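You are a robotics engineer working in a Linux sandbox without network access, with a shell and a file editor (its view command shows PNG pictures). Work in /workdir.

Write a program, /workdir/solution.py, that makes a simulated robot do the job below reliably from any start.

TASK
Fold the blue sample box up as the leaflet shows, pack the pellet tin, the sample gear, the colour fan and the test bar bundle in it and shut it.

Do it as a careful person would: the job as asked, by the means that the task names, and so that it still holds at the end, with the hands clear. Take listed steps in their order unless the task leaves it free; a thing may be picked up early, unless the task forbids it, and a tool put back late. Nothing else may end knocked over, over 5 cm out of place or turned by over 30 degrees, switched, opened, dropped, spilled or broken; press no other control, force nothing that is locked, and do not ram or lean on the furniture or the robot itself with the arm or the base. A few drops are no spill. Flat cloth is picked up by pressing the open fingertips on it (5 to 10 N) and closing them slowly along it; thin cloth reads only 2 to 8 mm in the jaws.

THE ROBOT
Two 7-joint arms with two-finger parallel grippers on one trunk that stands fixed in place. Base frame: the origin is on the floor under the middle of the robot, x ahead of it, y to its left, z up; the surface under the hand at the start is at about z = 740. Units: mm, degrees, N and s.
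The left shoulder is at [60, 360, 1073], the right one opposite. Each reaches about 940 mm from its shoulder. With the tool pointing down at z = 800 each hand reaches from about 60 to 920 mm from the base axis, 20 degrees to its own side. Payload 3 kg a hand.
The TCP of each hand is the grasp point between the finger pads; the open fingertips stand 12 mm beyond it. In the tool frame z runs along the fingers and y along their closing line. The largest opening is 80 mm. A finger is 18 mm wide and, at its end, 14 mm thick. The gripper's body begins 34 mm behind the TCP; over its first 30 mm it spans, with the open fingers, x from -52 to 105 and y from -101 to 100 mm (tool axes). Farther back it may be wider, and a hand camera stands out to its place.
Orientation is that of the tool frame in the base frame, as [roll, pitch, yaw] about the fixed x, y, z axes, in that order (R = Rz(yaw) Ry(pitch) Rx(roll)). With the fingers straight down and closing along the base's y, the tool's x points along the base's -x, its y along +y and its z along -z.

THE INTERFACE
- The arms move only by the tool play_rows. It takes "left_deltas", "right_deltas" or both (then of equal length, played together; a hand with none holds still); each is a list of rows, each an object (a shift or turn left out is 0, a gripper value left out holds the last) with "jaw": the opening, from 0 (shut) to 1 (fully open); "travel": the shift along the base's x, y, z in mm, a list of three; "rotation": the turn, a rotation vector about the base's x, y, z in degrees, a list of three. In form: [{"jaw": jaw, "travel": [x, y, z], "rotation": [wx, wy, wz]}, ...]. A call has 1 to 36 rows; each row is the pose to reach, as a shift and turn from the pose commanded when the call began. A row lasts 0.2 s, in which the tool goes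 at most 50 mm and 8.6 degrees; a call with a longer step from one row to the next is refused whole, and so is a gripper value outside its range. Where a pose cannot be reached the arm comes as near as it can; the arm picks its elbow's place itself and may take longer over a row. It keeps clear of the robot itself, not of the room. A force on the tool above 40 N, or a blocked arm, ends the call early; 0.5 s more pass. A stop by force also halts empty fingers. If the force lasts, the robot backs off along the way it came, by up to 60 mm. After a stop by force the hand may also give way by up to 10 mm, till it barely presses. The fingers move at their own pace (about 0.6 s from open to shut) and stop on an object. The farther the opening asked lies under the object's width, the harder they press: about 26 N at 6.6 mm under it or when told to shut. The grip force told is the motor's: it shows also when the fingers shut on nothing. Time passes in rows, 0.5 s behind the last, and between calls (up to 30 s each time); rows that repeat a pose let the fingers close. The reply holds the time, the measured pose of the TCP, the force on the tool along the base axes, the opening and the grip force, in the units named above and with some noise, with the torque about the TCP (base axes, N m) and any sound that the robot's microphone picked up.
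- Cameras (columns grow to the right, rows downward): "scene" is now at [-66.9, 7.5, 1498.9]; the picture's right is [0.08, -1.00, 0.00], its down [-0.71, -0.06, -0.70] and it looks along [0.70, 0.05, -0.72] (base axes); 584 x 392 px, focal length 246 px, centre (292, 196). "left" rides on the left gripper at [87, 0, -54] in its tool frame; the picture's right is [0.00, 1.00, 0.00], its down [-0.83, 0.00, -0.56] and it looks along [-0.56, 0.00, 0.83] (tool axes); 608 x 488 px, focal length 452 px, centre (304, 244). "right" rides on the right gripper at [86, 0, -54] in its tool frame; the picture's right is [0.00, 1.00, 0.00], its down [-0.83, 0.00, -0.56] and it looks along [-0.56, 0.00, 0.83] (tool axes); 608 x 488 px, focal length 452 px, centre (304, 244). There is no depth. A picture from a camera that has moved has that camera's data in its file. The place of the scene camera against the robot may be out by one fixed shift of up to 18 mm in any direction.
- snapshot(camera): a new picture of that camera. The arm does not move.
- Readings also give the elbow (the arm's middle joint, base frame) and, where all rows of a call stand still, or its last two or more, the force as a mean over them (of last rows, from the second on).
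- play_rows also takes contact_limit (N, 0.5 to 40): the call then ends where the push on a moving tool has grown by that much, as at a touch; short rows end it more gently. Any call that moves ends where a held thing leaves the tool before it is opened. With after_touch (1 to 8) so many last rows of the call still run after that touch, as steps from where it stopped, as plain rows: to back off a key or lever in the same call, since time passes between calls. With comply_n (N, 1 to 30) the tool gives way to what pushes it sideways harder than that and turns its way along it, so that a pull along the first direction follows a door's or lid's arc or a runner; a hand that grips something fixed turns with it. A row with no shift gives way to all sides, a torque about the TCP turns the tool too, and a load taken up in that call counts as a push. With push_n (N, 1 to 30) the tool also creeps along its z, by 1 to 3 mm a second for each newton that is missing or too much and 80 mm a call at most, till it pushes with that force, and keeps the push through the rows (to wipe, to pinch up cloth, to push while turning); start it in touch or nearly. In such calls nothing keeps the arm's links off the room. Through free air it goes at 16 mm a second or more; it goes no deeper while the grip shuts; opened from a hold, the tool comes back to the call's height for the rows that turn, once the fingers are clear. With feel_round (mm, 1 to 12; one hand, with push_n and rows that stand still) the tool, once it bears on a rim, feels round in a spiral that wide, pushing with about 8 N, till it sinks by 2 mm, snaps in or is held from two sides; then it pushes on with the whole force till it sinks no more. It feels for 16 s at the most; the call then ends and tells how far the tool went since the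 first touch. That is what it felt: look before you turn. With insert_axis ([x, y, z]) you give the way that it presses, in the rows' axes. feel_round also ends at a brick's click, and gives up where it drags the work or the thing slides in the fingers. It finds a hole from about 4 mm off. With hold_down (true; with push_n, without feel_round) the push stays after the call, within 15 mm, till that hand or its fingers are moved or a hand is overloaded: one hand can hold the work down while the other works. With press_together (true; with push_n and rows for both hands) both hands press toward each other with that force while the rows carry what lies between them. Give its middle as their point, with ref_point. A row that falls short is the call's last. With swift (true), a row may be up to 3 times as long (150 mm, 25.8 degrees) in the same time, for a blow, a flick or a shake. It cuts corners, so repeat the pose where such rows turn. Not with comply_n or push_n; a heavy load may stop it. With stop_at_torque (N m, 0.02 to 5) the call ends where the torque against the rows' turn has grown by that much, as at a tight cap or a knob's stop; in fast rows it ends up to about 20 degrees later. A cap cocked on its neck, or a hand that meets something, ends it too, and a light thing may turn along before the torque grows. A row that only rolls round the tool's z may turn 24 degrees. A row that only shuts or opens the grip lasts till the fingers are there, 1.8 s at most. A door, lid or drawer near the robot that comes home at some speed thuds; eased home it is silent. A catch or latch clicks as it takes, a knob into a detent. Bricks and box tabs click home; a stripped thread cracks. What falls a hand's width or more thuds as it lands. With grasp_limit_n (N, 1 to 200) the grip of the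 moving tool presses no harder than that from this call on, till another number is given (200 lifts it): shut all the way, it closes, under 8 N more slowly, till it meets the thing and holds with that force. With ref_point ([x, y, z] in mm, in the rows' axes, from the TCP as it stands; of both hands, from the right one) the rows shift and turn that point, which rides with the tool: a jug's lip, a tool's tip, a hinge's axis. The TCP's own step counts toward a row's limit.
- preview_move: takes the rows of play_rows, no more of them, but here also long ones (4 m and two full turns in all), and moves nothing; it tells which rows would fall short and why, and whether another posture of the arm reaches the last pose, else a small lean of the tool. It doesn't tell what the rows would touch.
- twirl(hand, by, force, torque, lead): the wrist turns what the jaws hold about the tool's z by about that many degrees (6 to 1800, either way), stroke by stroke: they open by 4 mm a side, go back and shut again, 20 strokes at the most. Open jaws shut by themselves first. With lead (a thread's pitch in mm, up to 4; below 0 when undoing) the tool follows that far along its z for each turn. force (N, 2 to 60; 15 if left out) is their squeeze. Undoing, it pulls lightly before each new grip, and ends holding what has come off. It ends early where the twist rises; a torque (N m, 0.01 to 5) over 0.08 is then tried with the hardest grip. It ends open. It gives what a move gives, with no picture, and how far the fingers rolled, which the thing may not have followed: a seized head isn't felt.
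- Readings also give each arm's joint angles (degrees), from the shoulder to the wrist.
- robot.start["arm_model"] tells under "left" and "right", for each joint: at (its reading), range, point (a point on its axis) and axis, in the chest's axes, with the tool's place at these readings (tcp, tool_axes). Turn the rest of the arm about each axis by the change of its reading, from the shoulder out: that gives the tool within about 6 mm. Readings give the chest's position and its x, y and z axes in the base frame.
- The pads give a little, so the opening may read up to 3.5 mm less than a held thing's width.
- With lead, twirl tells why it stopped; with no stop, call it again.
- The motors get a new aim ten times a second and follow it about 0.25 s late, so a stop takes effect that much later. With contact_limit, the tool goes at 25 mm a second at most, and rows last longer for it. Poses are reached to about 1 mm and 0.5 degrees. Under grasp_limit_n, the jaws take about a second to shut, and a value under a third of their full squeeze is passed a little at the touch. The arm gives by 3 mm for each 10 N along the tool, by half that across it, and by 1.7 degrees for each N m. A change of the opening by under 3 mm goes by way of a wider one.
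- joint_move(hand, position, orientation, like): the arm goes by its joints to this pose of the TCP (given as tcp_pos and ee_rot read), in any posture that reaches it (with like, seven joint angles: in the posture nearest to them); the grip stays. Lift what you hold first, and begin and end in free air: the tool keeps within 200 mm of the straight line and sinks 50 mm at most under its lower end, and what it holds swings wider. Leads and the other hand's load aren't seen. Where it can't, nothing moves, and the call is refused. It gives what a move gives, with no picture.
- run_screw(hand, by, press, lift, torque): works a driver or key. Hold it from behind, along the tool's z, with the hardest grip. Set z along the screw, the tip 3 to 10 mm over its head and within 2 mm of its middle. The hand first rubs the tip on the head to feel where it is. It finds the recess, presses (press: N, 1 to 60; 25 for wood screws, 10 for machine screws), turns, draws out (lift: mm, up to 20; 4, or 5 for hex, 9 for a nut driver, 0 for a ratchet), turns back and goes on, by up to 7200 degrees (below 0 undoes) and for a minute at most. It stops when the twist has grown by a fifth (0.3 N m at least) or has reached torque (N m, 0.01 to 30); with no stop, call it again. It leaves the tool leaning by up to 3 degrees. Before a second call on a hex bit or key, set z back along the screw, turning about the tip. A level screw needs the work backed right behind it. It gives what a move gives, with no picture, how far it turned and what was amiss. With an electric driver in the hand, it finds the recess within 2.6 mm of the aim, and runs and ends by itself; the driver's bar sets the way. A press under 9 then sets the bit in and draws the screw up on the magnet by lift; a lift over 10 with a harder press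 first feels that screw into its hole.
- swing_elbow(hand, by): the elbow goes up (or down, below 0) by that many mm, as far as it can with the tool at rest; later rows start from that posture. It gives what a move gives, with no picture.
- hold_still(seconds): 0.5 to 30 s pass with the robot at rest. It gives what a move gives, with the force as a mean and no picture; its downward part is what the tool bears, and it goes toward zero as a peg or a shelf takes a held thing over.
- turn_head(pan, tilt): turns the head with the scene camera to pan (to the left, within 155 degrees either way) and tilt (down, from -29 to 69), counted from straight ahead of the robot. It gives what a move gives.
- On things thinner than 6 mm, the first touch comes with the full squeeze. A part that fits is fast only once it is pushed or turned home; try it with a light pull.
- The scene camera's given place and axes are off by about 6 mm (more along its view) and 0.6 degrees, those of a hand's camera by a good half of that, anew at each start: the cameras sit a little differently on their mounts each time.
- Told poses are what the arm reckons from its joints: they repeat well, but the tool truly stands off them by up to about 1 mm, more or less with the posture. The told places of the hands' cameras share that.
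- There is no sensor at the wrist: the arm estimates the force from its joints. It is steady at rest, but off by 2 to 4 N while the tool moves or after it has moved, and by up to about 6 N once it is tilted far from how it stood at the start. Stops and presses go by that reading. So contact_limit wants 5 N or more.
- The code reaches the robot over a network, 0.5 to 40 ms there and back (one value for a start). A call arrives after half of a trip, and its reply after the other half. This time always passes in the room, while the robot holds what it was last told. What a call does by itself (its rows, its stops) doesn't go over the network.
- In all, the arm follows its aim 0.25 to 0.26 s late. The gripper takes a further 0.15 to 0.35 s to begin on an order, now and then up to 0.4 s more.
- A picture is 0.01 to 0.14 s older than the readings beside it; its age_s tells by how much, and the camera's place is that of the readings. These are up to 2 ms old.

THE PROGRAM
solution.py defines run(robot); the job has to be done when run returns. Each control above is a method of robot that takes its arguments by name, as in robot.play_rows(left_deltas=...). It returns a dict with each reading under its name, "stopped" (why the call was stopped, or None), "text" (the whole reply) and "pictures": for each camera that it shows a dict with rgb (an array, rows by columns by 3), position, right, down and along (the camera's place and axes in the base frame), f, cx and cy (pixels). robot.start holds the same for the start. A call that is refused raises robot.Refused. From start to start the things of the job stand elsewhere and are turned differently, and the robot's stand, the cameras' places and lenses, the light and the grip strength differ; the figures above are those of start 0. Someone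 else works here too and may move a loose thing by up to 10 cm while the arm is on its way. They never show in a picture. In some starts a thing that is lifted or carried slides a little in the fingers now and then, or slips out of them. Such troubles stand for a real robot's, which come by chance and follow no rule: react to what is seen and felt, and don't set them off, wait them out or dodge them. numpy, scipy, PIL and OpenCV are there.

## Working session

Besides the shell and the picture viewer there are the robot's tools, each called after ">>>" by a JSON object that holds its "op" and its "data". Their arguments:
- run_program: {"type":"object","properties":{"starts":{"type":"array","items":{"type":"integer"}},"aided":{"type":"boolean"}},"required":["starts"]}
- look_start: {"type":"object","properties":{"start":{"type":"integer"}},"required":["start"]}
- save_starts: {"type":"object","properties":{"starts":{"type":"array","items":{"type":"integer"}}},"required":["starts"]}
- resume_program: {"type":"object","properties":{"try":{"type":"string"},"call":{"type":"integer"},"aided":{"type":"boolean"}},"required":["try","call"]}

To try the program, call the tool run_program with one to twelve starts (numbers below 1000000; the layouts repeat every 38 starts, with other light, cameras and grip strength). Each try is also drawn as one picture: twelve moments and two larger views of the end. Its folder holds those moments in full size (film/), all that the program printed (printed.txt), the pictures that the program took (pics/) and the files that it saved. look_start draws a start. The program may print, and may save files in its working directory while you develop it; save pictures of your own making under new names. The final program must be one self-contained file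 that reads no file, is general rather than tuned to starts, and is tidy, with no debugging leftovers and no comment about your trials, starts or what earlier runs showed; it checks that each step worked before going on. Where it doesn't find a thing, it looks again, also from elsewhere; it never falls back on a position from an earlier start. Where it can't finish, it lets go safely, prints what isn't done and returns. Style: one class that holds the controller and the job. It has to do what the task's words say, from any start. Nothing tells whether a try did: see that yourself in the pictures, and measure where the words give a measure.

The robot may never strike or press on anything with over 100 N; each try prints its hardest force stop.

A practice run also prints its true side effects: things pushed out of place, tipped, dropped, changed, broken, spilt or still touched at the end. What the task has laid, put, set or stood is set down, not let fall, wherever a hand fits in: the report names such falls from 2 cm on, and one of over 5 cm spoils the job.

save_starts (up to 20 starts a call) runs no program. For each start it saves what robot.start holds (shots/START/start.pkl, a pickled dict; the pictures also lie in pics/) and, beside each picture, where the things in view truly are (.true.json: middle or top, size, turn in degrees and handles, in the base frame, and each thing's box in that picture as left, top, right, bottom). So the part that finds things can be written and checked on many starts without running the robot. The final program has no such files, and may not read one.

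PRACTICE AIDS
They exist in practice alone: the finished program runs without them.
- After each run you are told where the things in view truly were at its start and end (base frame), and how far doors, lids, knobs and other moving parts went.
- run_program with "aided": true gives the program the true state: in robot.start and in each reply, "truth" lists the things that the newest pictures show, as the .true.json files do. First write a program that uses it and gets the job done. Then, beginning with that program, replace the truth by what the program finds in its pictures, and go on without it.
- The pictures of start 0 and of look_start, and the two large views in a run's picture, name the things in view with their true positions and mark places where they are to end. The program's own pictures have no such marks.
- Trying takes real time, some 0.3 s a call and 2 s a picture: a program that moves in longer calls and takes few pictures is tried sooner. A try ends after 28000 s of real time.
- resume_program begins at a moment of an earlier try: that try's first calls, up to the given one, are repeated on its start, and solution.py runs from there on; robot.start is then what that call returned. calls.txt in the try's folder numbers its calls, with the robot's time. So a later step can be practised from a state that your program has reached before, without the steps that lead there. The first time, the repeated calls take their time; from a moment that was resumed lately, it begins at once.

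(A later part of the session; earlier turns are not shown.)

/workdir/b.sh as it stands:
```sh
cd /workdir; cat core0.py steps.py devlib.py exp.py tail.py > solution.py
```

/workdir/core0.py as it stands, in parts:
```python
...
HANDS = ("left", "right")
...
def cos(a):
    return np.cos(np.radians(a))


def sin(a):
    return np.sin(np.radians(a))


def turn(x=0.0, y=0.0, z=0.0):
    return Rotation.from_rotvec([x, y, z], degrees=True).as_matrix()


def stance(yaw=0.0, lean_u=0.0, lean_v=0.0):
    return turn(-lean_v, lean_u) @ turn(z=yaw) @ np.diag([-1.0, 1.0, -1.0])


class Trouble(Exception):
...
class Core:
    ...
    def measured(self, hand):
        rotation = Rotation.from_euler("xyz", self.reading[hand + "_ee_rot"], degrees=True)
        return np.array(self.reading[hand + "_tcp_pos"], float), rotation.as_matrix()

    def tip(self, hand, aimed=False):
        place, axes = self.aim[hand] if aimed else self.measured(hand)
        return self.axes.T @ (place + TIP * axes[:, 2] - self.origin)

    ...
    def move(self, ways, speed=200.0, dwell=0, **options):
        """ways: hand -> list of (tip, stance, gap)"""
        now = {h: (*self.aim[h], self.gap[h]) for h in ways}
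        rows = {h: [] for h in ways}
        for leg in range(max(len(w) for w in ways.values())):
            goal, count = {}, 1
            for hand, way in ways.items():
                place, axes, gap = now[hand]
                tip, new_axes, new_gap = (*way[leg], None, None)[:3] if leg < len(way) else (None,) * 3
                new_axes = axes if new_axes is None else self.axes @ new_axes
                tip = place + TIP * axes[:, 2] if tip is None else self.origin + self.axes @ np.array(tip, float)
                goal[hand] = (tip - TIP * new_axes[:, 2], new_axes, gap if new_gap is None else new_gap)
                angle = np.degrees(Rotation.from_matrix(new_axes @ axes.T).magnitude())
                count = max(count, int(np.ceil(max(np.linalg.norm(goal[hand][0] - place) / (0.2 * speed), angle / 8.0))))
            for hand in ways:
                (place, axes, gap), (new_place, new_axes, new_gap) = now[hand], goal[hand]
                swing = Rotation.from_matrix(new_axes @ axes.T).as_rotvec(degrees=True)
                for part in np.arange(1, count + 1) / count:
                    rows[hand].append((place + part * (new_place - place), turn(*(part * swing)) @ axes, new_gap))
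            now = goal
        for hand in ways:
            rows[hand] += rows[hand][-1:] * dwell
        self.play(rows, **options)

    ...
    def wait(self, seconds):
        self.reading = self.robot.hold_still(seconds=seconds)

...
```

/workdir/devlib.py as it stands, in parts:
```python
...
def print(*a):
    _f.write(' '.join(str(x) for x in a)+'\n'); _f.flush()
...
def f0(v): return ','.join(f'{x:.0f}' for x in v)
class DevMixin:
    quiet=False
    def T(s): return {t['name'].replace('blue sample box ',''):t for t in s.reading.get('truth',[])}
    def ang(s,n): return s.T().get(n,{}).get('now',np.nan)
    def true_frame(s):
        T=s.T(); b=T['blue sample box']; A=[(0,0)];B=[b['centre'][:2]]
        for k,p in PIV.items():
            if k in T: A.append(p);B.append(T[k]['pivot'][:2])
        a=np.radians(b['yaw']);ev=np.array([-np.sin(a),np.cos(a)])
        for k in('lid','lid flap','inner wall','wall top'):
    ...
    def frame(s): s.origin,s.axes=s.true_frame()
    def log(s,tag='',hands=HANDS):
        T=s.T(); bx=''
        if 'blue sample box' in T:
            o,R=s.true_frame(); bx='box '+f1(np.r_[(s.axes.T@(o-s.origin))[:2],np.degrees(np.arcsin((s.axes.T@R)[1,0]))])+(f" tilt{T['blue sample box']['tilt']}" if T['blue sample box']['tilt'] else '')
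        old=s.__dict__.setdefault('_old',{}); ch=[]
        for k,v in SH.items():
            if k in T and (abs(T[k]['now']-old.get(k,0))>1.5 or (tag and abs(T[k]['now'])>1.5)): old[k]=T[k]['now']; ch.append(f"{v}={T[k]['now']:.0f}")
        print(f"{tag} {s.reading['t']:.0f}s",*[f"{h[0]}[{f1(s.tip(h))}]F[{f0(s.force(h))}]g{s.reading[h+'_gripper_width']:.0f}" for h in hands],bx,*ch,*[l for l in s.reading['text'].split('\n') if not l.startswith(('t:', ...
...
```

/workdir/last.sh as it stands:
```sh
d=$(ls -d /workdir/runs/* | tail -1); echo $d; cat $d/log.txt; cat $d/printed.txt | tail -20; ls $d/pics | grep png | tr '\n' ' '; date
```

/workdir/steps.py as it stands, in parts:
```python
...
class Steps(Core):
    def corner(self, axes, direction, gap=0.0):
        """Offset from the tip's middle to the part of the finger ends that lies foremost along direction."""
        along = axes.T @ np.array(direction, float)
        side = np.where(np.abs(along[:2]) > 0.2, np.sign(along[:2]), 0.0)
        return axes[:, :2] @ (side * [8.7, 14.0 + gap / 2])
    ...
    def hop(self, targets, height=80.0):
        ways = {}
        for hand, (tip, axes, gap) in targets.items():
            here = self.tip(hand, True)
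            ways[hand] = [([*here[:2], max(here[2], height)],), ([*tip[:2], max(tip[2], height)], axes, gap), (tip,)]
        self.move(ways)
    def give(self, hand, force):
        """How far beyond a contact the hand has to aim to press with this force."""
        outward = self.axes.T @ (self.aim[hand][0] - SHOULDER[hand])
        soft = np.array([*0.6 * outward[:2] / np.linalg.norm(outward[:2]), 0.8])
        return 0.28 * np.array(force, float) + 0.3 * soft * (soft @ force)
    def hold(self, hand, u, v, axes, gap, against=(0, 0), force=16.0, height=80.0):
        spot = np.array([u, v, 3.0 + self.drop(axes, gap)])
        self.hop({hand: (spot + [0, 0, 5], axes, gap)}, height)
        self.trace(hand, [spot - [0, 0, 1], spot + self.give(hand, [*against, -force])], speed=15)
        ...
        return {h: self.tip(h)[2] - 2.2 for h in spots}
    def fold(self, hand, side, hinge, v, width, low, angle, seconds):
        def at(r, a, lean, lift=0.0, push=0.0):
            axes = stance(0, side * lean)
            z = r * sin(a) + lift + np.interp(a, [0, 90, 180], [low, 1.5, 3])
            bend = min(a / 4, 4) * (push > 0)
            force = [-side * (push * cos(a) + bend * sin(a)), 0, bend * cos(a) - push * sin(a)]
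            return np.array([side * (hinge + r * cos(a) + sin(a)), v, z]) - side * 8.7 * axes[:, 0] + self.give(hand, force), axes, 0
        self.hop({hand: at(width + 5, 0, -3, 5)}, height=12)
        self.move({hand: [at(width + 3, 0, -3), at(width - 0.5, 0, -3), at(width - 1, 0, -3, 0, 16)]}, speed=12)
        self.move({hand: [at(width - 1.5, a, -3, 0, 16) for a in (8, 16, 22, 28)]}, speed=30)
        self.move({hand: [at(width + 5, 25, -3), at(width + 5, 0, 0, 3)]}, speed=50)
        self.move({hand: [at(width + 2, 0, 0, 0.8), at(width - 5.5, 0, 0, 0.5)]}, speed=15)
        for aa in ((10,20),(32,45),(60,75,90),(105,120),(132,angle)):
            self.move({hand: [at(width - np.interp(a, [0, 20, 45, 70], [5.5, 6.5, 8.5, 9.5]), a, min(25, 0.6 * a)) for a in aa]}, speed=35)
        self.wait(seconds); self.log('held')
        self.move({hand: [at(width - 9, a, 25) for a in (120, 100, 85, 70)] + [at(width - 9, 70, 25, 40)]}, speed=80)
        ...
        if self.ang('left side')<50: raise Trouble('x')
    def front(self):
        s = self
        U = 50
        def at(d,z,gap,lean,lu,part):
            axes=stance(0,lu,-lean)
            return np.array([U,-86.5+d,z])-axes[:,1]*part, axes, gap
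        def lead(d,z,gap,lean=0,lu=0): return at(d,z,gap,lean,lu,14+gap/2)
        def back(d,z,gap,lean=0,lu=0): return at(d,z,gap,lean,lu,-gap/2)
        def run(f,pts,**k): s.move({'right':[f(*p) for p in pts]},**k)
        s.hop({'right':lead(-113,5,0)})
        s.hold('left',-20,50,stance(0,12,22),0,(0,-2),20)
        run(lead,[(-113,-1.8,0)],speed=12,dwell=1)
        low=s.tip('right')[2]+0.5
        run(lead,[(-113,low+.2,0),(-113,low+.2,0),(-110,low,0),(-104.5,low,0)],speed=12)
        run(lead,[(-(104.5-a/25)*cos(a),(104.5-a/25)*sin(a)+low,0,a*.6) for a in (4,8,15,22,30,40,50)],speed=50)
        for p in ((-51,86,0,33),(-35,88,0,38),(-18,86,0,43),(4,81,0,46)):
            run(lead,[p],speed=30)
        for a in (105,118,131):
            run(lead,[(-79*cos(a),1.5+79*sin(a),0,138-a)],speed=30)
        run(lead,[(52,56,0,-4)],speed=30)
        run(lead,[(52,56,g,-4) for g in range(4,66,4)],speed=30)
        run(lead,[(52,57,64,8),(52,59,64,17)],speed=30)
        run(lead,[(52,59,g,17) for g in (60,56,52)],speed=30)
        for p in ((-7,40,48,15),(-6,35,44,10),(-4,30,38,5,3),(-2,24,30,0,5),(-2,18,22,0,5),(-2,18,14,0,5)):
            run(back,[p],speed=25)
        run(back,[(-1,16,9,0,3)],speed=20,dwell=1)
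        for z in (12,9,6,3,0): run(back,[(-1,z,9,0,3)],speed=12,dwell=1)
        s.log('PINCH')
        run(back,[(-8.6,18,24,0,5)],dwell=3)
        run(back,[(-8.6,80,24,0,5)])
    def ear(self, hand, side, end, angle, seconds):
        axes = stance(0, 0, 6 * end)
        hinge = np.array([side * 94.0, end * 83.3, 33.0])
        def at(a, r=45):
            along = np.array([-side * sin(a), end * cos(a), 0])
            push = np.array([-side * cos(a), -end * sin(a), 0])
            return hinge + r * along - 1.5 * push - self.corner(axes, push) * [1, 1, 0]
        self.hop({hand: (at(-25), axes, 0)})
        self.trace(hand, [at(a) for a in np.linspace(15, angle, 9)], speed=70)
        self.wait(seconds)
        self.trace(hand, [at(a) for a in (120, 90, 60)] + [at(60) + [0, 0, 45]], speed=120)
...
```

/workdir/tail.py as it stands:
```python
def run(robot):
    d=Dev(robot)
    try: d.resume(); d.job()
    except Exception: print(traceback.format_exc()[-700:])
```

```bash
cd /workdir && python3 - <<'E'
s=open('steps.py').read()
a=s.index("        for p in ((-51,86,0,33)"); b=s.index("    def ear(")
s=s[:a]+'''        run(lead,((-51,86,0,33),(-35,88,0,38),(-18,86,0,43),(4,81,0,46),(18,78,0,36)),speed=40,dwell=5)
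        run(lead,((-18,86,0,36),(-60,80,0,36),(-80,60,0,36),(-75,52,0,36)),speed=80)
        for p in ((-50,58,0,38),(-25,68,20,40),(0,73,44,40),(20,74,56,40)):
            run(lead,[p],speed=30)
        for p in ((-18,33,48,40),(-3.6,36,40,40),(-3,36,36,25),(-3,34,32,10),(-2,26,26,0,3),(-2,20,20,0,4),(-2,18,14,0,4)):
            run(back,[p],speed=25)
        run(back,[(-1,17,9,0,3)],speed=20,dwell=1)
        for z in (12,6): run(back,[(-1,z,9,0,3)],speed=12,dwell=1)
        s.log('PINCH')
        run(back,[(-8.6,18,24,0,5)],dwell=3)
        run(back,[(-8.6,80,24,0,5)])
'''+s[b:]
open('steps.py','w').write(s)
c=open('core0.py').read()
c=c.replace("turn(*(part * swing)) @ axes, new_gap))","turn(*(part * swing)) @ axes, gap + part * (new_gap - gap)))")
open('core0.py','w').write(c)
E
cat > exp.py <<'E'
class Dev(DevMixin,Steps):
    def job(s):
        s.frame()
        s.front(); s.log('FRONT')
E
./b.sh
```

```text
(no output)
```

>>> {"op": "resume_program", "data": {"try": "026_start12", "call": 54, "aided": true}}

```text
start 12: the program ran to its end; ended at 147 s after 17 calls; force stops 1, the hardest at 47 N; side effects: sb box is still touched; sb box front is still touched; sb box inner is still touched; picture: runs/030_start12/film.png
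truly, at the start (base frame, mm): blue sample box middle [558.0, 20.0, 741.0], turned 7.0 degrees; pellet tin middle [603.0, -330.0, 749.0], turned -19.0 degrees; blue sample box inside top [558.0, 22.0, 743.0], turned 7.0 degrees; sample gear middle [857.0, -206.0, 748.0], turned -154.0 degrees; colour fan middle [733.0, 462.0, 748.0], turned 65.0 degrees; test bar bundle middle [495.0, 426.0, 748.0], turned -66.0 degrees; blue sample box left lid wing middle [425.0, 228.0, 741.0], turned to 0.0 degrees (shut 90.0, open 0.0); blue sample box left front ear middle [456.0, -105.0, 741.0], turned to -0.0 degrees (shut 90.0, open 0.0); blue sample box inner wall middle [579.0, -148.0, 741.0], turned to -0.0 degrees (shut 90.0, open 0.0); blue sample box lid middle [532.0, 238.0, 741.0], turned to 0.0 degrees (shut 90.0, open 0.0); blue sample box lid flap middle [520.0, 340.0, 741.0], turned to 0.0 degrees (shut 90.0, open 0.0); blue sample box wall top middle [575.0, -120.0, 741.0], turned to -0.0 degrees (shut 90.0, open 0.0); blue sample box front wall middle [572.0, -91.0, 741.0], turned to -0.0 degrees (shut 90.0, open 0.0); blue sample box left back ear middle [429.0, 117.0, 741.0], turned to 0.0 degrees (shut 90.0, open 0.0); blue sample box back wall middle [545.0, 132.0, 741.0], turned to -0.0 degrees (shut 90.0, open 0.0); blue sample box right lid wing middle [637.0, 254.0, 741.0], turned to 0.0 degrees (shut 90.0, open 0.0)
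truly, at the end (base frame, mm): blue sample box middle [558.0, 26.0, 741.0], turned 9.0 degrees; pellet tin middle [603.0, -330.0, 749.0], turned -19.0 degrees; blue sample box inside top [558.0, 28.0, 743.0], turned 9.0 degrees; colour fan middle [733.0, 462.0, 748.0], turned 65.0 degrees; test bar bundle middle [495.0, 426.0, 748.0], turned -66.0 degrees; blue sample box wall top middle [571.0, -55.0, 793.0], turned to 87.0 degrees (shut 90.0, open 0.0); blue sample box inner wall middle [567.0, -27.0, 791.0], turned to 6.9 degrees (shut 90.0, open 0.0); blue sample box left back ear middle [481.0, 103.0, 767.0], turned to 80.7 degrees (shut 90.0, open 0.0); blue sample box front wall middle [572.0, -59.0, 767.0], turned to 90.7 degrees (shut 90.0, open 0.0); blue sample box back wall middle [540.0, 137.0, 741.0], turned to 0.1 degrees (shut 90.0, open 0.0); blue sample box left side middle [467.0, 11.0, 767.0], turned to 89.0 degrees (shut 90.0, open 0.0); blue sample box right side middle [649.0, 41.0, 767.0], turned to 89.4 degrees (shut 90.0, open 0.0); blue sample box lid middle [523.0, 243.0, 742.0], turned to -0.1 degrees (shut 90.0, open 0.0); blue sample box left lid wing middle [417.0, 229.0, 742.0], turned to 0.1 degrees (shut 90.0, open 0.0); blue sample box right lid wing middle [628.0, 263.0, 742.0], turned to 0.1 degrees (shut 90.0, open 0.0); blue sample box lid flap middle [507.0, 344.0, 742.0], turned to 0.0 degrees (shut 90.0, open 0.0)
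truly, parts that move: blue sample box left lid wing turns from 90 (shut) to 0 (open) degrees: 0 at the start, 0 to 0.1 on the way, 0.1 at the end; blue sample box left front ear turns from 90 (shut) to 0 (open) degrees: -0 at the start, -0 to 105.2 on the way, 96 at the end; blue sample box inner wall turns from 90 (shut) to 0 (open) degrees: -0 at the start, -0 to 14 on the way, 6.9 at the end; blue sample box lid turns from 90 (shut) to 0 (open) degrees: 0 at the start, -0.1 to 0 on the way, -0.1 at the end; blue sample box lid flap turns from 90 (shut) to 0 (open) degrees: 0 at the start, 0 to 0 on the way, 0 at the end; blue sample box wall top turns from 90 (shut) to 0 (open) degrees: -0 at the start, -0.1 to 97.7 on the way, 87 at the end; blue sample box front wall turns from 90 (shut) to 0 (open) degrees: -0 at the start, -0.1 to 90.7 on the way, 90.7 at the end; blue sample box left back ear turns from 90 (shut) to 0 (open) degrees: 0 at the start, 0 to 80.8 on the way, 80.7 at the end
```

```bash
cd /workdir && ./last.sh
```

```text
/workdir/runs/030_start12
state from /workdir/runs/026_start12/state.pkl 114.7
 119s r[50.1,-213.6,5.5]F[-0,-1,0]g0 box -0.2,-0.7,-0.1 LS=81 LFE=79 RFE=80 LBE=81
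 120s l[-20.1,49.6,14.9]F[-1,1,2]g0 box -0.2,-0.7,-0.1 RS=79
 122s l[-20.1,49.8,6.6]F[-0,-2,16]g0 box -0.2,-0.7,-0.1
 123s r[49.5,-214.0,0.5]F[-3,0,5]g0 box -0.2,-0.7,-0.1
 126s r[50.6,-208.4,1.7]F[1,-5,-0]g0 box 0.1,0.1,-0.0
 128s r[50.8,-166.9,74.3]F[1,-6,3]g0 box 0.1,1.0,0.0 FW=32 WT=17 IW=14
 132s r[49.9,-80.7,70.8]F[-2,-5,2]g0 box 0.0,1.0,0.1 FW=49 WT=86 IW=9
 135s r[49.8,-175.4,44.5]F[-2,-5,5]g0 box 0.0,1.0,0.1 FW=-0 WT=57 IW=3
 136s r[49.8,-149.4,52.4]F[-3,-5,8]g0 box -0.0,1.0,0.1 WT=80 IW=7
 138s r[49.7,-130.7,53.8]F[0,-2,4]g20 box 0.1,1.0,0.2 FW=13 WT=92
 139s r[49.9,-114.6,50.9]F[-0,-3,3]g44 box 0.1,1.0,0.2 FW=31 WT=95
 140s r[49.6,-99.5,48.4]F[-1,-5,2]g56 box 0.1,1.0,0.2 LFE=82 RFE=84 FW=43 WT=98
 142s r[49.6,-87.3,49.0]F[1,-5,2]g48 box 0.1,1.1,0.2 LFE=92 RFE=94 FW=59 WT=92
 143s r[50.0,-76.7,50.3]F[-3,-8,5]g40 box 0.2,1.0,0.2 LFE=101 RFE=104 FW=81 WT=79 IW=5
 144s r[49.8,-73.4,46.2]F[-0,-1,7]g36 box 0.2,1.0,0.2 LS=89 RS=89 LFE=105 RFE=110 FW=85 WT=88 IW=8
 146s r[50.1,-71.6,47.4]F[-7,-2,22]g34 box 0.4,0.9,0.3 LS=91 RS=92 FW=87 WT=90 IW=10
 147s r[51.1,-69.7,50.5]F[1,-0,5]g44 box 2.2,2.9,0.8 LS=89 RS=89 LFE=96 RFE=100 FW=90 WT=87 IW=6 stopped in row 3 (right hand): the force on the tool passed its limit at 47 N (the readings are from after the stop); the commanded pose is now the measured one

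    run(back,[p],speed=25)
    ~~~^^^^^^^^^^^^^^^^^^^
  File "solution.py", line 178, in run
    def run(f,pts,**k): s.move({'right':[f(*p) for p in pts]},**k)
                        ~~~~~~^^^^^^^^^^^^^^^^^^^^^^^^^^^^^^^^^^^^
  File "solution.py", line 253, in move
    try: return super().move(ways,*a,**k)
                ~~~~~~~~~~~~^^^^^^^^^^^^^
  File "solution.py", line 75, in move
    self.play(rows, **options)
    ~~~~~~~~~^^^^^^^^^^^^^^^^^
  File "solution.py", line 92, in play
    raise Trouble(stopped)
<run_path>.Trouble: stopped in row 3 (right hand): the force on the tool passed its limit at 47 N (the readings are from after the stop); the commanded pose is now the measured one

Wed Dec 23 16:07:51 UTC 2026ls: cannot access '/workdir/runs/030_start12/pics': No such file or directory
```

```bash
cd /workdir && python3 - <<'E'
s=open('steps.py').read()
a=s.index("        run(lead,((-18,86,0,36)"); b=s.index("        run(back,[(-1,17,9,0,3)]")
s=s[:a]+'''        run(lead,((5,98,0,36),(-50,110,0,36),(-95,85,0,36),(-85,45,0,36)),speed=120)
        for p in ((-58,49,0,35),(-38,60,20,35),(-18,65,44,35),(-2,66,48,33),(10,65,48,32),(28,66,38,35)):
            run(lead,[p],speed=30)
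        for p in ((-1.5,38,42,40),(-1.5,38,43,30),(-1.5,38,44,20),(-1.5,37.5,43,16),(-1.5,37,42,12),(-2,35.5,40,7),(-2,34,38,3),(-2,26,30,0,3),(-2,20,20,0,4),(-2,18,14,0,4)):
            run(back,[p],speed=25,dwell=2)
'''+s[b:]
open('steps.py','w').write(s)
E
./b.sh
```

```text
(no output)
```

>>> {"op": "resume_program", "data": {"try": "026_start12", "call": 54, "aided": true}}

```text
start 12: the program ran to its end; ended at 167 s after 30 calls; force stops 0; side effects: sb box is still touched; picture: runs/031_start12/film.png
truly, at the start (base frame, mm): blue sample box middle [558.0, 20.0, 741.0], turned 7.0 degrees; pellet tin middle [603.0, -330.0, 749.0], turned -19.0 degrees; blue sample box inside top [558.0, 22.0, 743.0], turned 7.0 degrees; sample gear middle [857.0, -206.0, 748.0], turned -154.0 degrees; colour fan middle [733.0, 462.0, 748.0], turned 65.0 degrees; test bar bundle middle [495.0, 426.0, 748.0], turned -66.0 degrees; blue sample box left lid wing middle [425.0, 228.0, 741.0], turned to 0.0 degrees (shut 90.0, open 0.0); blue sample box left front ear middle [456.0, -105.0, 741.0], turned to -0.0 degrees (shut 90.0, open 0.0); blue sample box inner wall middle [579.0, -148.0, 741.0], turned to -0.0 degrees (shut 90.0, open 0.0); blue sample box lid middle [532.0, 238.0, 741.0], turned to 0.0 degrees (shut 90.0, open 0.0); blue sample box lid flap middle [520.0, 340.0, 741.0], turned to 0.0 degrees (shut 90.0, open 0.0); blue sample box wall top middle [575.0, -120.0, 741.0], turned to -0.0 degrees (shut 90.0, open 0.0); blue sample box front wall middle [572.0, -91.0, 741.0], turned to -0.0 degrees (shut 90.0, open 0.0); blue sample box left back ear middle [429.0, 117.0, 741.0], turned to 0.0 degrees (shut 90.0, open 0.0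); blue sample box back wall middle [545.0, 132.0, 741.0], turned to -0.0 degrees (shut 90.0, open 0.0); blue sample box right lid wing middle [637.0, 254.0, 741.0], turned to 0.0 degrees (shut 90.0, open 0.0)
truly, at the end (base frame, mm): blue sample box middle [556.0, 21.0, 741.0], turned 8.0 degrees; pellet tin middle [603.0, -330.0, 749.0], turned -19.0 degrees; blue sample box inside top [556.0, 23.0, 743.0], turned 8.0 degrees; sample gear middle [857.0, -206.0, 748.0], turned -154.0 degrees; colour fan middle [733.0, 462.0, 748.0], turned 65.0 degrees; test bar bundle middle [495.0, 426.0, 748.0], turned -66.0 degrees; blue sample box left back ear middle [478.0, 100.0, 771.0], turned to 80.6 degrees (shut 90.0, open 0.0); blue sample box back wall middle [542.0, 133.0, 742.0], turned to 0.2 degrees (shut 90.0, open 0.0); blue sample box inner wall middle [569.0, -73.0, 801.0], turned to 40.4 degrees (shut 90.0, open 0.0); blue sample box wall top middle [572.0, -95.0, 785.0], turned to 55.8 degrees (shut 90.0, open 0.0); blue sample box front wall middle [570.0, -80.0, 762.0], turned to 51.4 degrees (shut 90.0, open 0.0); blue sample box left side middle [462.0, 9.0, 767.0], turned to 82.0 degrees (shut 90.0, open 0.0); blue sample box right side middle [651.0, 34.0, 767.0], turned to 80.8 degrees (shut 90.0, open 0.0); blue sample box lid middle [528.0, 239.0, 742.0], turned to -0.2 degrees (shut 90.0, open 0.0); blue sample box left lid wing middle [421.0, 228.0, 742.0], turned to 0.1 degrees (shut 90.0, open 0.0); blue sample box lid flap middle [514.0, 340.0, 742.0], turned to 0.0 degrees (shut 90.0, open 0.0)
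truly, parts that move: blue sample box left lid wing turns from 90 (shut) to 0 (open) degrees: 0 at the start, 0 to 0.1 on the way, 0.1 at the end; blue sample box left front ear turns from 90 (shut) to 0 (open) degrees: -0 at the start, -0 to 104 on the way, 81 at the end; blue sample box inner wall turns from 90 (shut) to 0 (open) degrees: -0 at the start, -0 to 74.4 on the way, 40.4 at the end; blue sample box lid turns from 90 (shut) to 0 (open) degrees: 0 at the start, -0.2 to 0 on the way, -0.2 at the end; blue sample box lid flap turns from 90 (shut) to 0 (open) degrees: 0 at the start, 0 to 0 on the way, 0 at the end; blue sample box wall top turns from 90 (shut) to 0 (open) degrees: -0 at the start, -0.1 to 97.5 on the way, 55.8 at the end; blue sample box front wall turns from 90 (shut) to 0 (open) degrees: -0 at the start, -0 to 92 on the way, 51.4 at the end; blue sample box left back ear turns from 90 (shut) to 0 (open) degrees: 0 at the start, 0 to 80.8 on the way, 80.6 at the end
```

```bash
cd /workdir && ./last.sh
```

```text
/workdir/runs/031_start12
state from /workdir/runs/026_start12/state.pkl 114.7
 119s r[50.1,-213.6,5.5]F[-0,-1,0]g0 box -0.2,-0.7,-0.1 LS=81 LFE=79 RFE=80 LBE=81
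 120s l[-20.1,49.6,14.9]F[-1,1,2]g0 box -0.2,-0.7,-0.1 RS=79
 122s l[-20.1,49.8,6.6]F[-0,-2,16]g0 box -0.2,-0.7,-0.1
 123s r[49.5,-214.0,0.5]F[-3,0,5]g0 box -0.2,-0.7,-0.1
 126s r[50.6,-208.4,1.7]F[1,-5,-0]g0 box 0.1,0.1,-0.0
 128s r[50.8,-166.9,74.3]F[1,-6,3]g0 box 0.1,1.0,0.0 FW=32 WT=17 IW=14
 132s r[49.9,-80.5,70.8]F[-1,-5,3]g0 box 0.1,1.0,0.1 FW=49 WT=86 IW=9
 135s r[49.8,-182.6,37.2]F[-1,-1,1]g0 box 0.1,1.0,0.1 FW=22 WT=44 IW=1
 136s r[49.8,-156.6,41.9]F[-2,-4,1]g0 box 0.1,1.0,0.1
 138s r[49.6,-144.5,47.1]F[-2,-2,1]g20 box 0.1,1.0,0.1 FW=36 WT=59 IW=3
 139s r[49.9,-134.9,45.3]F[-1,-5,1]g44 box -0.0,1.0,0.1 FW=48 WT=69 IW=4
 140s r[49.8,-120.6,46.5]F[-1,-6,2]g48 box 0.1,1.0,0.2 LS=79 LFE=82 FW=61 WT=73
 141s r[50.1,-109.9,46.8]F[-3,-6,4]g48 box 0.1,1.0,0.2 LFE=85 RFE=86 FW=70
 144s r[50.2,-85.6,49.6]F[-1,-3,5]g38 box 0.2,1.1,0.2 LS=81 LFE=104 RFE=104 FW=89 WT=66
 145s r[50.2,-72.8,52.9]F[-1,-6,4]g42 box 0.1,1.1,0.2 RS=82 FW=92 WT=59
 147s r[50.5,-72.0,52.6]F[-2,-7,7]g42 box 0.2,1.0,0.2 LS=83 WT=62 IW=12
 149s r[50.3,-66.9,48.3]F[0,-1,6]g44 box 0.4,1.0,0.3 LS=86 RS=86 LFE=101 RFE=102 WT=70 IW=20
 150s r[50.3,-67.0,46.6]F[-2,-2,7]g44 box 0.2,1.0,0.2 WT=74
 152s r[50.8,-66.0,45.0]F[1,1,6]g42 box 0.4,1.0,0.3 LS=88 RS=88 LFE=98 RFE=99 FW=90 WT=78 IW=23
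 153s r[50.3,-68.4,40.1]F[2,0,3]g40 box 0.2,1.0,0.2 LFE=90 RFE=90 FW=87 WT=92
 155s r[49.7,-68.4,37.0]F[3,2,4]g39 box 0.2,1.0,0.2 LS=90 WT=97
 156s r[50.1,-71.5,28.2]F[1,3,5]g30 box 0.4,0.9,0.3 RS=90 FW=89 IW=43
 159s r[49.7,-77.0,23.8]F[-3,5,7]g21 box 0.3,0.1,-0.2 IW=60
 161s r[50.2,-78.6,23.9]F[-6,5,12]g18 box 0.3,0.1,-0.2 WT=91 IW=71
 162s r[50.3,-78.6,23.9]F[-6,6,12]g18 box 0.3,0.1,-0.2
 163s r[50.4,-78.7,23.8]F[-11,5,23]g18 box 0.5,0.1,-0.2 IW=73
 164s r[50.7,-78.7,23.7]F[-14,3,36]g18 box 0.6,0.1,-0.1 WT=88 IW=74
PINCH 164s l[-19.6,50.9,6.7]F[1,-1,19]g0 r[50.7,-78.7,23.7]F[-14,3,36]g18 box 0.6,0.1,-0.1 LS=89 RS=89 LFE=90 RFE=90 LBE=81 FW=89 WT=88 IW=74
 166s r[49.3,-80.6,18.4]F[0,7,2]g25 box 0.4,-1.0,-0.4 WT=90 IW=72
 167s r[49.7,-83.9,79.7]F[0,1,-1]g24 box -0.1,-1.8,-0.9 LS=82 RS=81 LFE=81 RFE=80 FW=51 WT=56 IW=40
FRONT 167s l[-19.3,50.2,6.9]F[-1,-3,20]g0 r[49.7,-83.9,79.7]F[0,1,-1]g24 box -0.1,-1.8,-0.9 LS=82 RS=81 LFE=81 RFE=80 LBE=81 FW=51 WT=56 IW=40
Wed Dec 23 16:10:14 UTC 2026ls: cannot access '/workdir/runs/031_start12/pics': No such file or directory
```

```bash
cd /workdir && python3 - <<'E'
s=open('steps.py').read()
a=s.index("        for p in ((-58,49,0,35)"); b=s.index("        s.log('PINCH')")
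s=s[:a]+'''        run(lead,((-58,49,0,35),(-38,60,20,35),(-18,65,44,35),(-2,66,48,33),(10,65,48,32),(26,65,39,34)),speed=30)
        run(back,((-1.5,38,42,30),(-1.5,38,44,20),(-1.5,37,42,12),(-2,34,38,3)),speed=12)
        for p in ((-2,22,36,0,3),(-2,14,30,0,3),(-2,15.5,24,1,3),(-2,17,18,2,3),(-1.5,19,9,3,3)):
            run(back,[p],speed=15,dwell=2)
        run(back,[(-1,5,9,0,3)],speed=12,dwell=1)
'''+s[b:]
open('steps.py','w').write(s)
E
./b.sh
```

```text
(no output)
```

>>> {"op": "resume_program", "data": {"try": "026_start12", "call": 54, "aided": true}}

```text
start 12: the program ran to its end; ended at 158 s after 20 calls; force stops 0; side effects: sb box is still touched; picture: runs/032_start12/film.png
truly, at the start (base frame, mm): blue sample box middle [558.0, 20.0, 741.0], turned 7.0 degrees; pellet tin middle [603.0, -330.0, 749.0], turned -19.0 degrees; blue sample box inside top [558.0, 22.0, 743.0], turned 7.0 degrees; sample gear middle [857.0, -206.0, 748.0], turned -154.0 degrees; colour fan middle [733.0, 462.0, 748.0], turned 65.0 degrees; test bar bundle middle [495.0, 426.0, 748.0], turned -66.0 degrees; blue sample box left lid wing middle [425.0, 228.0, 741.0], turned to 0.0 degrees (shut 90.0, open 0.0); blue sample box left front ear middle [456.0, -105.0, 741.0], turned to -0.0 degrees (shut 90.0, open 0.0); blue sample box inner wall middle [579.0, -148.0, 741.0], turned to -0.0 degrees (shut 90.0, open 0.0); blue sample box lid middle [532.0, 238.0, 741.0], turned to 0.0 degrees (shut 90.0, open 0.0); blue sample box lid flap middle [520.0, 340.0, 741.0], turned to 0.0 degrees (shut 90.0, open 0.0); blue sample box wall top middle [575.0, -120.0, 741.0], turned to -0.0 degrees (shut 90.0, open 0.0); blue sample box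 front wall middle [572.0, -91.0, 741.0], turned to -0.0 degrees (shut 90.0, open 0.0); blue sample box left back ear middle [429.0, 117.0, 741.0], turned to 0.0 degrees (shut 90.0, open 0.0); blue sample box back wall middle [545.0, 132.0, 741.0], turned to -0.0 degrees (shut 90.0, open 0.0); blue sample box right lid wing middle [637.0, 254.0, 741.0], turned to 0.0 degrees (shut 90.0, open 0.0)
truly, at the end (base frame, mm): blue sample box middle [558.0, 22.0, 741.0], turned 8.0 degrees; pellet tin middle [603.0, -330.0, 749.0], turned -19.0 degrees; blue sample box inside top [558.0, 24.0, 743.0], turned 8.0 degrees; sample gear middle [857.0, -206.0, 748.0], turned -154.0 degrees; colour fan middle [733.0, 462.0, 748.0], turned 65.0 degrees; test bar bundle middle [495.0, 426.0, 748.0], turned -66.0 degrees; blue sample box left back ear middle [483.0, 100.0, 767.0], turned to 80.6 degrees (shut 90.0, open 0.0); blue sample box back wall middle [542.0, 134.0, 742.0], turned to 0.1 degrees (shut 90.0, open 0.0); blue sample box wall top middle [570.0, -60.0, 793.0], turned to 83.0 degrees (shut 90.0, open 0.0); blue sample box inner wall middle [569.0, -56.0, 768.0], turned to 96.1 degrees (shut 90.0, open 0.0); blue sample box front wall middle [570.0, -64.0, 767.0], turned to 89.5 degrees (shut 90.0, open 0.0); blue sample box left side middle [467.0, 10.0, 767.0], turned to 89.0 degrees (shut 90.0, open 0.0); blue sample box right side middle [649.0, 35.0, 767.0], turned to 89.0 degrees (shut 90.0, open 0.0); blue sample box lid middle [527.0, 240.0, 742.0], turned to -0.1 degrees (shut 90.0, open 0.0); blue sample box left lid wing middle [421.0, 228.0, 742.0], turned to 0.1 degrees (shut 90.0, open 0.0); blue sample box lid flap middle [513.0, 341.0, 742.0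], turned to 0.0 degrees (shut 90.0, open 0.0)
truly, parts that move: blue sample box left lid wing turns from 90 (shut) to 0 (open) degrees: 0 at the start, 0 to 0.1 on the way, 0.1 at the end; blue sample box left front ear turns from 90 (shut) to 0 (open) degrees: -0 at the start, -0 to 105.2 on the way, 89.6 at the end; blue sample box inner wall turns from 90 (shut) to 0 (open) degrees: -0 at the start, -0 to 109 on the way, 96.1 at the end; blue sample box lid turns from 90 (shut) to 0 (open) degrees: 0 at the start, -0.1 to 0 on the way, -0.1 at the end; blue sample box lid flap turns from 90 (shut) to 0 (open) degrees: 0 at the start, 0 to 0 on the way, 0 at the end; blue sample box wall top turns from 90 (shut) to 0 (open) degrees: -0 at the start, -0.1 to 85.6 on the way, 83 at the end; blue sample box front wall turns from 90 (shut) to 0 (open) degrees: -0 at the start, -0 to 91.3 on the way, 89.5 at the end; blue sample box left back ear turns from 90 (shut) to 0 (open) degrees: 0 at the start, 0 to 80.8 on the way, 80.6 at the end
```

```bash
cd /workdir && ./last.sh
```

```text
/workdir/runs/032_start12
state from /workdir/runs/026_start12/state.pkl 114.7
 119s r[50.1,-213.3,6.2]F[-1,-0,0]g0 box -0.2,-0.7,-0.1 LS=81 LFE=79 RFE=80 LBE=81
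 120s l[-20.2,50.0,14.5]F[-2,1,2]g0 box -0.2,-0.7,-0.1 RS=79
 122s l[-20.0,50.1,6.6]F[-0,-2,16]g0 box -0.2,-0.7,-0.1
 123s r[50.2,-213.9,0.5]F[-1,-0,4]g0 box -0.2,-0.7,-0.1
 126s r[50.7,-208.4,2.0]F[1,-6,-0]g0 box 0.1,0.1,0.1
 128s r[50.9,-166.6,74.7]F[-0,-6,4]g0 box 0.1,1.0,0.1 FW=33 WT=16 IW=14
 132s r[50.1,-80.8,70.7]F[-1,-6,3]g0 box 0.2,1.0,0.1 FW=49 WT=86 IW=10
 135s r[49.9,-183.0,37.1]F[-0,-0,1]g0 box 0.2,1.0,0.1 FW=22 WT=44 IW=1
 140s r[50.5,-88.8,49.6]F[-0,-2,6]g39 box 0.4,0.9,0.3 LFE=102 RFE=102 FW=86 WT=69 IW=5
 144s r[52.5,-67.9,50.0]F[-6,-5,28]g37 box 0.5,1.0,0.3 LS=86 RS=86 LFE=105 RFE=106 FW=91 WT=52 IW=50
 146s r[49.8,-69.8,23.4]F[-0,3,3]g36 box 0.5,1.0,0.3 LS=88 RS=88 LFE=89 RFE=89 FW=88 WT=76 IW=66
 148s r[49.5,-73.0,15.3]F[1,3,2]g30 box 0.4,1.0,0.3 WT=83 IW=72
 150s r[49.8,-75.2,16.3]F[-1,5,2]g24 box 0.4,0.9,0.3 IW=76
 151s r[49.7,-80.0,19.2]F[-4,4,4]g13 box 0.5,0.2,0.1 FW=89 WT=72 IW=101
 153s r[49.4,-82.4,19.2]F[-2,0,0]g10 box 1.0,-0.8,-0.2 WT=70 IW=109
 156s r[51.5,-83.4,9.3]F[4,-2,3]g10 box 2.2,-1.1,-0.2 WT=84 IW=96
PINCH 156s l[-17.8,50.3,6.7]F[4,-3,21]g0 r[51.5,-83.4,9.3]F[4,-2,3]g10 box 2.2,-1.1,-0.2 LS=89 RS=89 LFE=90 RFE=90 LBE=81 FW=90 WT=84 IW=96
 157s r[49.4,-82.3,19.9]F[0,1,0]g24 box 1.7,-0.9,-0.5
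 158s r[49.3,-82.6,81.7]F[0,0,-0]g24 box 1.7,-0.9,-0.5
FRONT 158s l[-18.1,50.4,6.7]F[4,-3,21]g0 r[49.3,-82.6,81.7]F[0,0,-0]g24 box 1.7,-0.9,-0.5 LS=89 RS=89 LFE=90 RFE=90 LBE=81 FW=90 WT=83 IW=96
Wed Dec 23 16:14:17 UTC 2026ls: cannot access '/workdir/runs/032_start12/pics': No such file or directory
```

```bash
cd /workdir
python3 - <<'E'
s=open('steps.py').read()
a=s.index("    def fold("); b=s.index("    def front(")
s=s[:a]+'''    def fold(self, hand, hinge, out, yaw, width, angle, seconds):
        hinge, out, up = np.array([*hinge, 0.0]), np.array([*out, 0.0]), np.array([0, 0, 1.0])
        low = 0.0
        def at(r, a, lean, lift=0.0, push=0.0):
            axes = stance(yaw, *(lean * out[:2]))
            z = r * sin(a) + lift + np.interp(a, [0, 90, 180], [low, 1.5, 3])
            bend = min(a / 4, 4) * (push > 0)
            force = -out * (push * cos(a) + bend * sin(a)) + up * (bend * cos(a) - push * sin(a))
            return hinge + out * (r * cos(a) + sin(a)) + up * z - self.corner(axes, -out) + self.give(hand, force), axes, 0
        self.hop({hand: at(width - 14, 0, 0, 7)}, height=12)
        self.move({hand: [at(width - 14, 0, 0, 0.5)]}, speed=12, dwell=1)
        low = self.tip(hand)[2] - 2.6
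        self.move({hand: [at(width - 14, 0, 0, 6), at(width + 6, 0, -3, 5)]}, speed=50)
        self.move({hand: [at(width + 4, 0, -3), at(width - 2, 0, -3, 0, 2)]}, speed=12)
        for _ in range(4):
            lag = (self.tip(hand) - self.tip(hand, True)) @ out
            if lag > 1.5:
                break
            hinge -= 2.5 * out
            self.move({hand: [at(width - 2, 0, -3, 0, 2)]}, speed=12)
        shift = (self.tip(hand) - at(width, 0, -3)[0]) @ out
        print('low',low,'shift',shift)
        hinge += out * shift
        self.move({hand: [at(width - 1, 0, -3, 0, 16)]}, speed=12)
        self.move({hand: [at(width - 1.5, a, -3, 0, 16) for a in (8, 16, 22, 30)]}, speed=30)
        self.move({hand: [at(width + 5, 25, -3), at(width + 5, 0, 0, 3)]}, speed=50)
        self.move({hand: [at(width + 2, 0, 0, 0.8), at(width - 5.5, 0, 0, 0.5)]}, speed=15)
        for aa in ((10,20),(32,45),(60,75,90),(105,120),(132,(132+angle)/2,angle)):
            self.move({hand: [at(width - np.interp(a, [0, 20, 45, 70], [5.5, 6.5, 8.5, 9.5]), a, min(25, 0.6 * a, 180-a)) for a in aa]}, speed=35)
        self.wait(seconds); self.log('held')
        self.move({hand: [at(width - 9, a, 25) for a in (140, 120, 100, 85, 70)] + [at(width - 9, 70, 25, 40)]}, speed=80)
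    def sides(self):
        self.hop({"left": ([140, 20, 12], stance(), 0), "right": ([-45, -20, 12], stance(0, -15), 80)})
        self.hold("right", -45, -20, stance(0, -15), 80, (7, 0), 28, height=12)
        self.fold("left", (91.5, 15), (1, 0), 0, 51.5, 146, 18)
        if self.ang('right side')<50: raise Trouble('x')
        self.hop({"right": ([-140, -20, 12], stance(), 0)}, height=12)
        self.hold("left", 18, 20, stance(0, 25), 80, (-7, 0), 28)
        self.fold("right", (-91.5, -15), (-1, 0), 0, 51.5, 146, 18)
        if self.ang('left side')<50: raise Trouble('x')
    def flap(self):
        self.hop({"left": ([0, 345, 80], stance(-90), 0)})
        self.hold("right", 0, 188, stance(90), 80, (0, 7), 28)
        self.fold("left", (0, 300.7), (0, 1), -90, 42.3, 160, 8)
    def wings(self):
        self.hop({"left": ([140, 225, 80], stance(), 0), "right": ([-45, 195, 80], stance(0, -15), 80)})
        self.frame()
        self.hold("right", -45, 195, stance(0, -15), 80, (7, 0), 28)
        self.fold("left", (87, 225), (1, 0), 0, 42, 156, 8)
        self.hop({"right": ([-130, 205, 12], stance(), 0)}, height=12)
        self.frame()
        self.hold("left", 15, 195, stance(0, 25), 80, (-7, 0), 28)
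        self.fold("right", (-87, 235), (-1, 0), 0, 42, 156, 8)
'''+s[b:]
open('steps.py','w').write(s)
E
cat > exp.py <<'E'
class Dev(DevMixin,Steps):
    def job(s):
        s.move({'left':[(s.tip('left')+[0,0,80],)]},dwell=1)
        for h in HANDS: s.aim[h]=s.measured(h)
        s.frame()
        s.flap(); s.log('FLAP')
        s.wings(); s.log('WINGS')
E
./b.sh
```

```text
(no output)
```

>>> {"op": "resume_program", "data": {"try": "032_start12", "call": 74, "aided": true}}

```text
start 12: the program ran to its end; ended at 199 s after 20 calls; force stops 1, the hardest at 56 N; side effects: none; picture: runs/033_start12/film.png
truly, at the start (base frame, mm): blue sample box middle [558.0, 20.0, 741.0], turned 7.0 degrees; pellet tin middle [603.0, -330.0, 749.0], turned -19.0 degrees; blue sample box inside top [558.0, 22.0, 743.0], turned 7.0 degrees; sample gear middle [857.0, -206.0, 748.0], turned -154.0 degrees; colour fan middle [733.0, 462.0, 748.0], turned 65.0 degrees; test bar bundle middle [495.0, 426.0, 748.0], turned -66.0 degrees; blue sample box left lid wing middle [425.0, 228.0, 741.0], turned to 0.0 degrees (shut 90.0, open 0.0); blue sample box left front ear middle [456.0, -105.0, 741.0], turned to -0.0 degrees (shut 90.0, open 0.0); blue sample box inner wall middle [579.0, -148.0, 741.0], turned to -0.0 degrees (shut 90.0, open 0.0); blue sample box lid middle [532.0, 238.0, 741.0], turned to 0.0 degrees (shut 90.0, open 0.0); blue sample box lid flap middle [520.0, 340.0, 741.0], turned to 0.0 degrees (shut 90.0, open 0.0); blue sample box wall top middle [575.0, -120.0, 741.0], turned to -0.0 degrees (shut 90.0, open 0.0); blue sample box front wall middle [572.0, -91.0, 741.0], turned to -0.0 degrees (shut 90.0, open 0.0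); blue sample box left back ear middle [429.0, 117.0, 741.0], turned to 0.0 degrees (shut 90.0, open 0.0); blue sample box back wall middle [545.0, 132.0, 741.0], turned to -0.0 degrees (shut 90.0, open 0.0); blue sample box right lid wing middle [637.0, 254.0, 741.0], turned to 0.0 degrees (shut 90.0, open 0.0)
truly, at the end (base frame, mm): blue sample box middle [555.0, 22.0, 742.0], turned 8.0 degrees; blue sample box inside top [555.0, 24.0, 743.0], turned 8.0 degrees; sample gear middle [857.0, -206.0, 748.0], turned -154.0 degrees; test bar bundle middle [495.0, 426.0, 748.0], turned -66.0 degrees; blue sample box lid flap middle [514.0, 319.0, 763.0], turned to 93.8 degrees (shut 90.0, open 0.0); blue sample box lid middle [525.0, 240.0, 741.0], turned to 0.0 degrees (shut 90.0, open 0.0); blue sample box back wall middle [539.0, 134.0, 742.0], turned to -0.0 degrees (shut 90.0, open 0.0); blue sample box right lid wing middle [630.0, 258.0, 742.0], turned to 0.1 degrees (shut 90.0, open 0.0); blue sample box left back ear middle [480.0, 101.0, 768.0], turned to 80.6 degrees (shut 90.0, open 0.0); blue sample box right back ear middle [606.0, 118.0, 768.0], turned to 80.8 degrees (shut 90.0, open 0.0); blue sample box left lid wing middle [418.0, 228.0, 742.0], turned to 0.2 degrees (shut 90.0, open 0.0); blue sample box left side middle [464.0, 10.0, 767.0], turned to 89.0 degrees (shut 90.0, open 0.0); blue sample box right side middle [646.0, 35.0, 767.0], turned to 88.9 degrees (shut 90.0, open 0.0); blue sample box wall top middle [566.0, -60.0, 793.0], turned to 83.0 degrees (shut 90.0, open 0.0); blue sample box inner wall middle [566.0, -57.0, 768.0], turned to 96.2 degrees (shut 90.0, open 0.0); blue sample box front wall middle [567.0, -64.0, 767.0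], turned to 89.5 degrees (shut 90.0, open 0.0)
truly, parts that move: blue sample box left lid wing turns from 90 (shut) to 0 (open) degrees: 0 at the start, 0 to 0.2 on the way, 0.2 at the end; blue sample box left front ear turns from 90 (shut) to 0 (open) degrees: -0 at the start, -0 to 105.2 on the way, 89.6 at the end; blue sample box inner wall turns from 90 (shut) to 0 (open) degrees: -0 at the start, -0 to 109 on the way, 96.2 at the end; blue sample box lid turns from 90 (shut) to 0 (open) degrees: 0 at the start, -0.1 to 0.1 on the way, 0 at the end; blue sample box lid flap turns from 90 (shut) to 0 (open) degrees: 0 at the start, -0.1 to 157.8 on the way, 93.8 at the end; blue sample box wall top turns from 90 (shut) to 0 (open) degrees: -0 at the start, -0.1 to 85.6 on the way, 83 at the end; blue sample box front wall turns from 90 (shut) to 0 (open) degrees: -0 at the start, -0 to 91.3 on the way, 89.5 at the end; blue sample box left back ear turns from 90 (shut) to 0 (open) degrees: 0 at the start, 0 to 80.8 on the way, 80.6 at the end
```

```bash
cd /workdir && ./last.sh
```

```text
/workdir/runs/033_start12
state from /workdir/runs/032_start12/state.pkl 158.2
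 160s l[-19.8,50.8,84.3]F[-1,-1,0]g0 box -1.1,0.3,-0.5 LS=89 RS=89 LFE=90 RFE=90 LBE=81 FW=90 WT=83 IW=96
 163s l[-0.3,344.9,80.0]F[-3,-0,0]g0 box 0.0,-0.0,-0.0
 167s r[0.7,188.3,8.5]F[-0,1,1]g80 box 0.0,0.0,0.0
 168s r[0.7,188.1,3.1]F[-0,-4,20]g80 box 0.1,0.1,-0.1
 170s l[0.2,338.0,7.2]F[-2,1,-1]g0 box 0.1,0.1,-0.1
 171s l[-0.1,337.8,3.0]F[-3,1,7]g0 box 0.1,0.1,-0.1
 172s l[0.4,358.1,5.6]F[-2,-1,1]g0 box 0.1,0.1,-0.1
 174s l[0.2,352.6,1.1]F[-1,9,1]g0 box 0.1,0.1,-0.1
low 0.4000182770405667 shift 0.9378840111630211
 175s l[0.3,352.4,0.9]F[-2,13,1]g0 box 0.0,0.1,-0.1
 176s l[0.2,347.7,20.1]F[-2,12,2]g0 box -0.1,-0.1,-0.1 FL=26
 177s l[-0.2,357.4,3.3]F[-1,-1,0]g0 box -0.1,-0.1,-0.1 FL=7
 179s l[0.1,351.8,0.8]F[-2,9,1]g0 box -0.1,-0.1,-0.1
 180s l[0.1,347.8,10.8]F[-4,9,0]g0 box -0.1,-0.1,-0.1 FL=23
 181s l[0.6,336.7,22.0]F[0,4,1]g0 box -0.2,-0.9,-0.1 FL=45
 182s l[0.4,312.0,30.6]F[-1,5,0]g0 box -0.2,-0.9,-0.1 FL=86
 184s l[0.1,295.0,27.6]F[-0,5,4]g0 box -0.2,-0.9,-0.1 FL=117
 185s l[-0.2,279.4,12.0]F[-2,3,3]g0 box -0.2,-0.9,-0.1 FL=158
held 194s l[-0.2,279.4,12.0]F[-2,2,3]g0 r[0.9,187.5,3.2]F[-1,-5,22]g80 box -0.1,-0.9,-0.1 LS=89 RS=89 LBE=81 WT=83 IW=96 FL=158
 196s l[0.5,322.1,68.5]F[-2,1,-1]g0 box -0.1,-0.1,-0.1 FL=94
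FLAP 196s l[0.5,322.1,68.5]F[-2,1,-1]g0 r[0.9,187.5,3.2]F[-0,-5,21]g80 box -0.1,-0.1,-0.1 LS=89 RS=89 LBE=81 WT=83 IW=96 FL=94
 199s l[69.0,271.1,77.7]F[-3,-0,-0]g0 r[-7.2,173.5,77.8]F[1,-1,0]g80 box -0.4,-0.9,-0.1 stopped in row 11 (left hand): the force on the tool passed its limit at 56 N (the readings are from after the stop) (hand on the other arm); the commanded pose is now the measured one
, stance(0, -15), 80)})
    ~~~~~~~~^^^^^^^^^^^^^^^^^^^^^^^^^^^^^^^^^^^^^^^^^^^^^^^^^^^^^^^^^^^^^^^^^^^^^^^^^^^^^^^^^^^^^^^^
  File "solution.py", line 129, in hop
    self.move(ways)
    ~~~~~~~~~^^^^^^
  File "solution.py", line 279, in move
    try: return super().move(ways,*a,**k)
                ~~~~~~~~~~~~^^^^^^^^^^^^^
  File "solution.py", line 75, in move
    self.play(rows, **options)
    ~~~~~~~~~^^^^^^^^^^^^^^^^^
  File "solution.py", line 92, in play
    raise Trouble(stopped)
<run_path>.Trouble: stopped in row 11 (left hand): the force on the tool passed its limit at 56 N (the readings are from after the stop) (hand on the other arm); the commanded pose is now the measured one

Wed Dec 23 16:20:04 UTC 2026ls: cannot access '/workdir/runs/033_start12/pics': No such file or directory
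```

```bash
cd /workdir && python3 - <<'E'
s=open('steps.py').read()
s=s.replace('''        self.hop({"left": ([140, 225, 80], stance(), 0), "right": ([-45, 195, 80], stance(0, -15), 80)})
''','''        self.hop({"left": ([140, 380, 80], stance(), 0), "right": ([-45, 100, 80], stance(90), 80)})
''')
open('steps.py','w').write(s)
d=open('devlib.py').read()
d=d.replace("class DevMixin:\n",'''HB=np.array([[-9,9,-62,62,0,46],[-20,20,-102,102,46,76],[-32,32,-100,100,76,112],[-45,45,-45,45,112,300],[-48,-20,-18,18,50,100],[68,105,-22,22,48,95],[20,90,-15,15,80,115]],float)
HP=np.concatenate([np.stack(np.meshgrid(*[np.linspace(b[2*i],b[2*i+1],int((b[2*i+1]-b[2*i])/16)+2) for i in range(3)]),-1).reshape(-1,3) for b in HB])
def handgap(a,b):
    W=a[0]+(HP*[1,1,-1]+[0,0,12])@a[1].T
    P=((W-b[0])@b[1]-[0,0,12])*[1,1,-1]
    return np.linalg.norm(np.maximum(np.maximum(HB[None,:,0::2]-P[:,None],P[:,None]-HB[None,:,1::2]),0),axis=2).min()
class DevMixin:
    def play(s,rows,**k):
        n=max(len(r) for r in rows.values())
        g=[handgap(*[rows[h][i] if h in rows else s.aim[h] for h in HANDS]) for i in range(n-1,-1,-3)]
        if min(g)<15: print('!!handgap',round(min(g)))
        return super().play(rows,**k)
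''')
open('devlib.py','w').write(d)
E
cat > exp.py <<'E'
class Dev(DevMixin,Steps):
    def job(s):
        s.wings(); s.log('WINGS')
E
./b.sh; tail -3 runs/033_start12/calls.txt
```

```text
92 193.9 s hold_still
93 196.1 s play_rows
94 199.0 s play_rows
```

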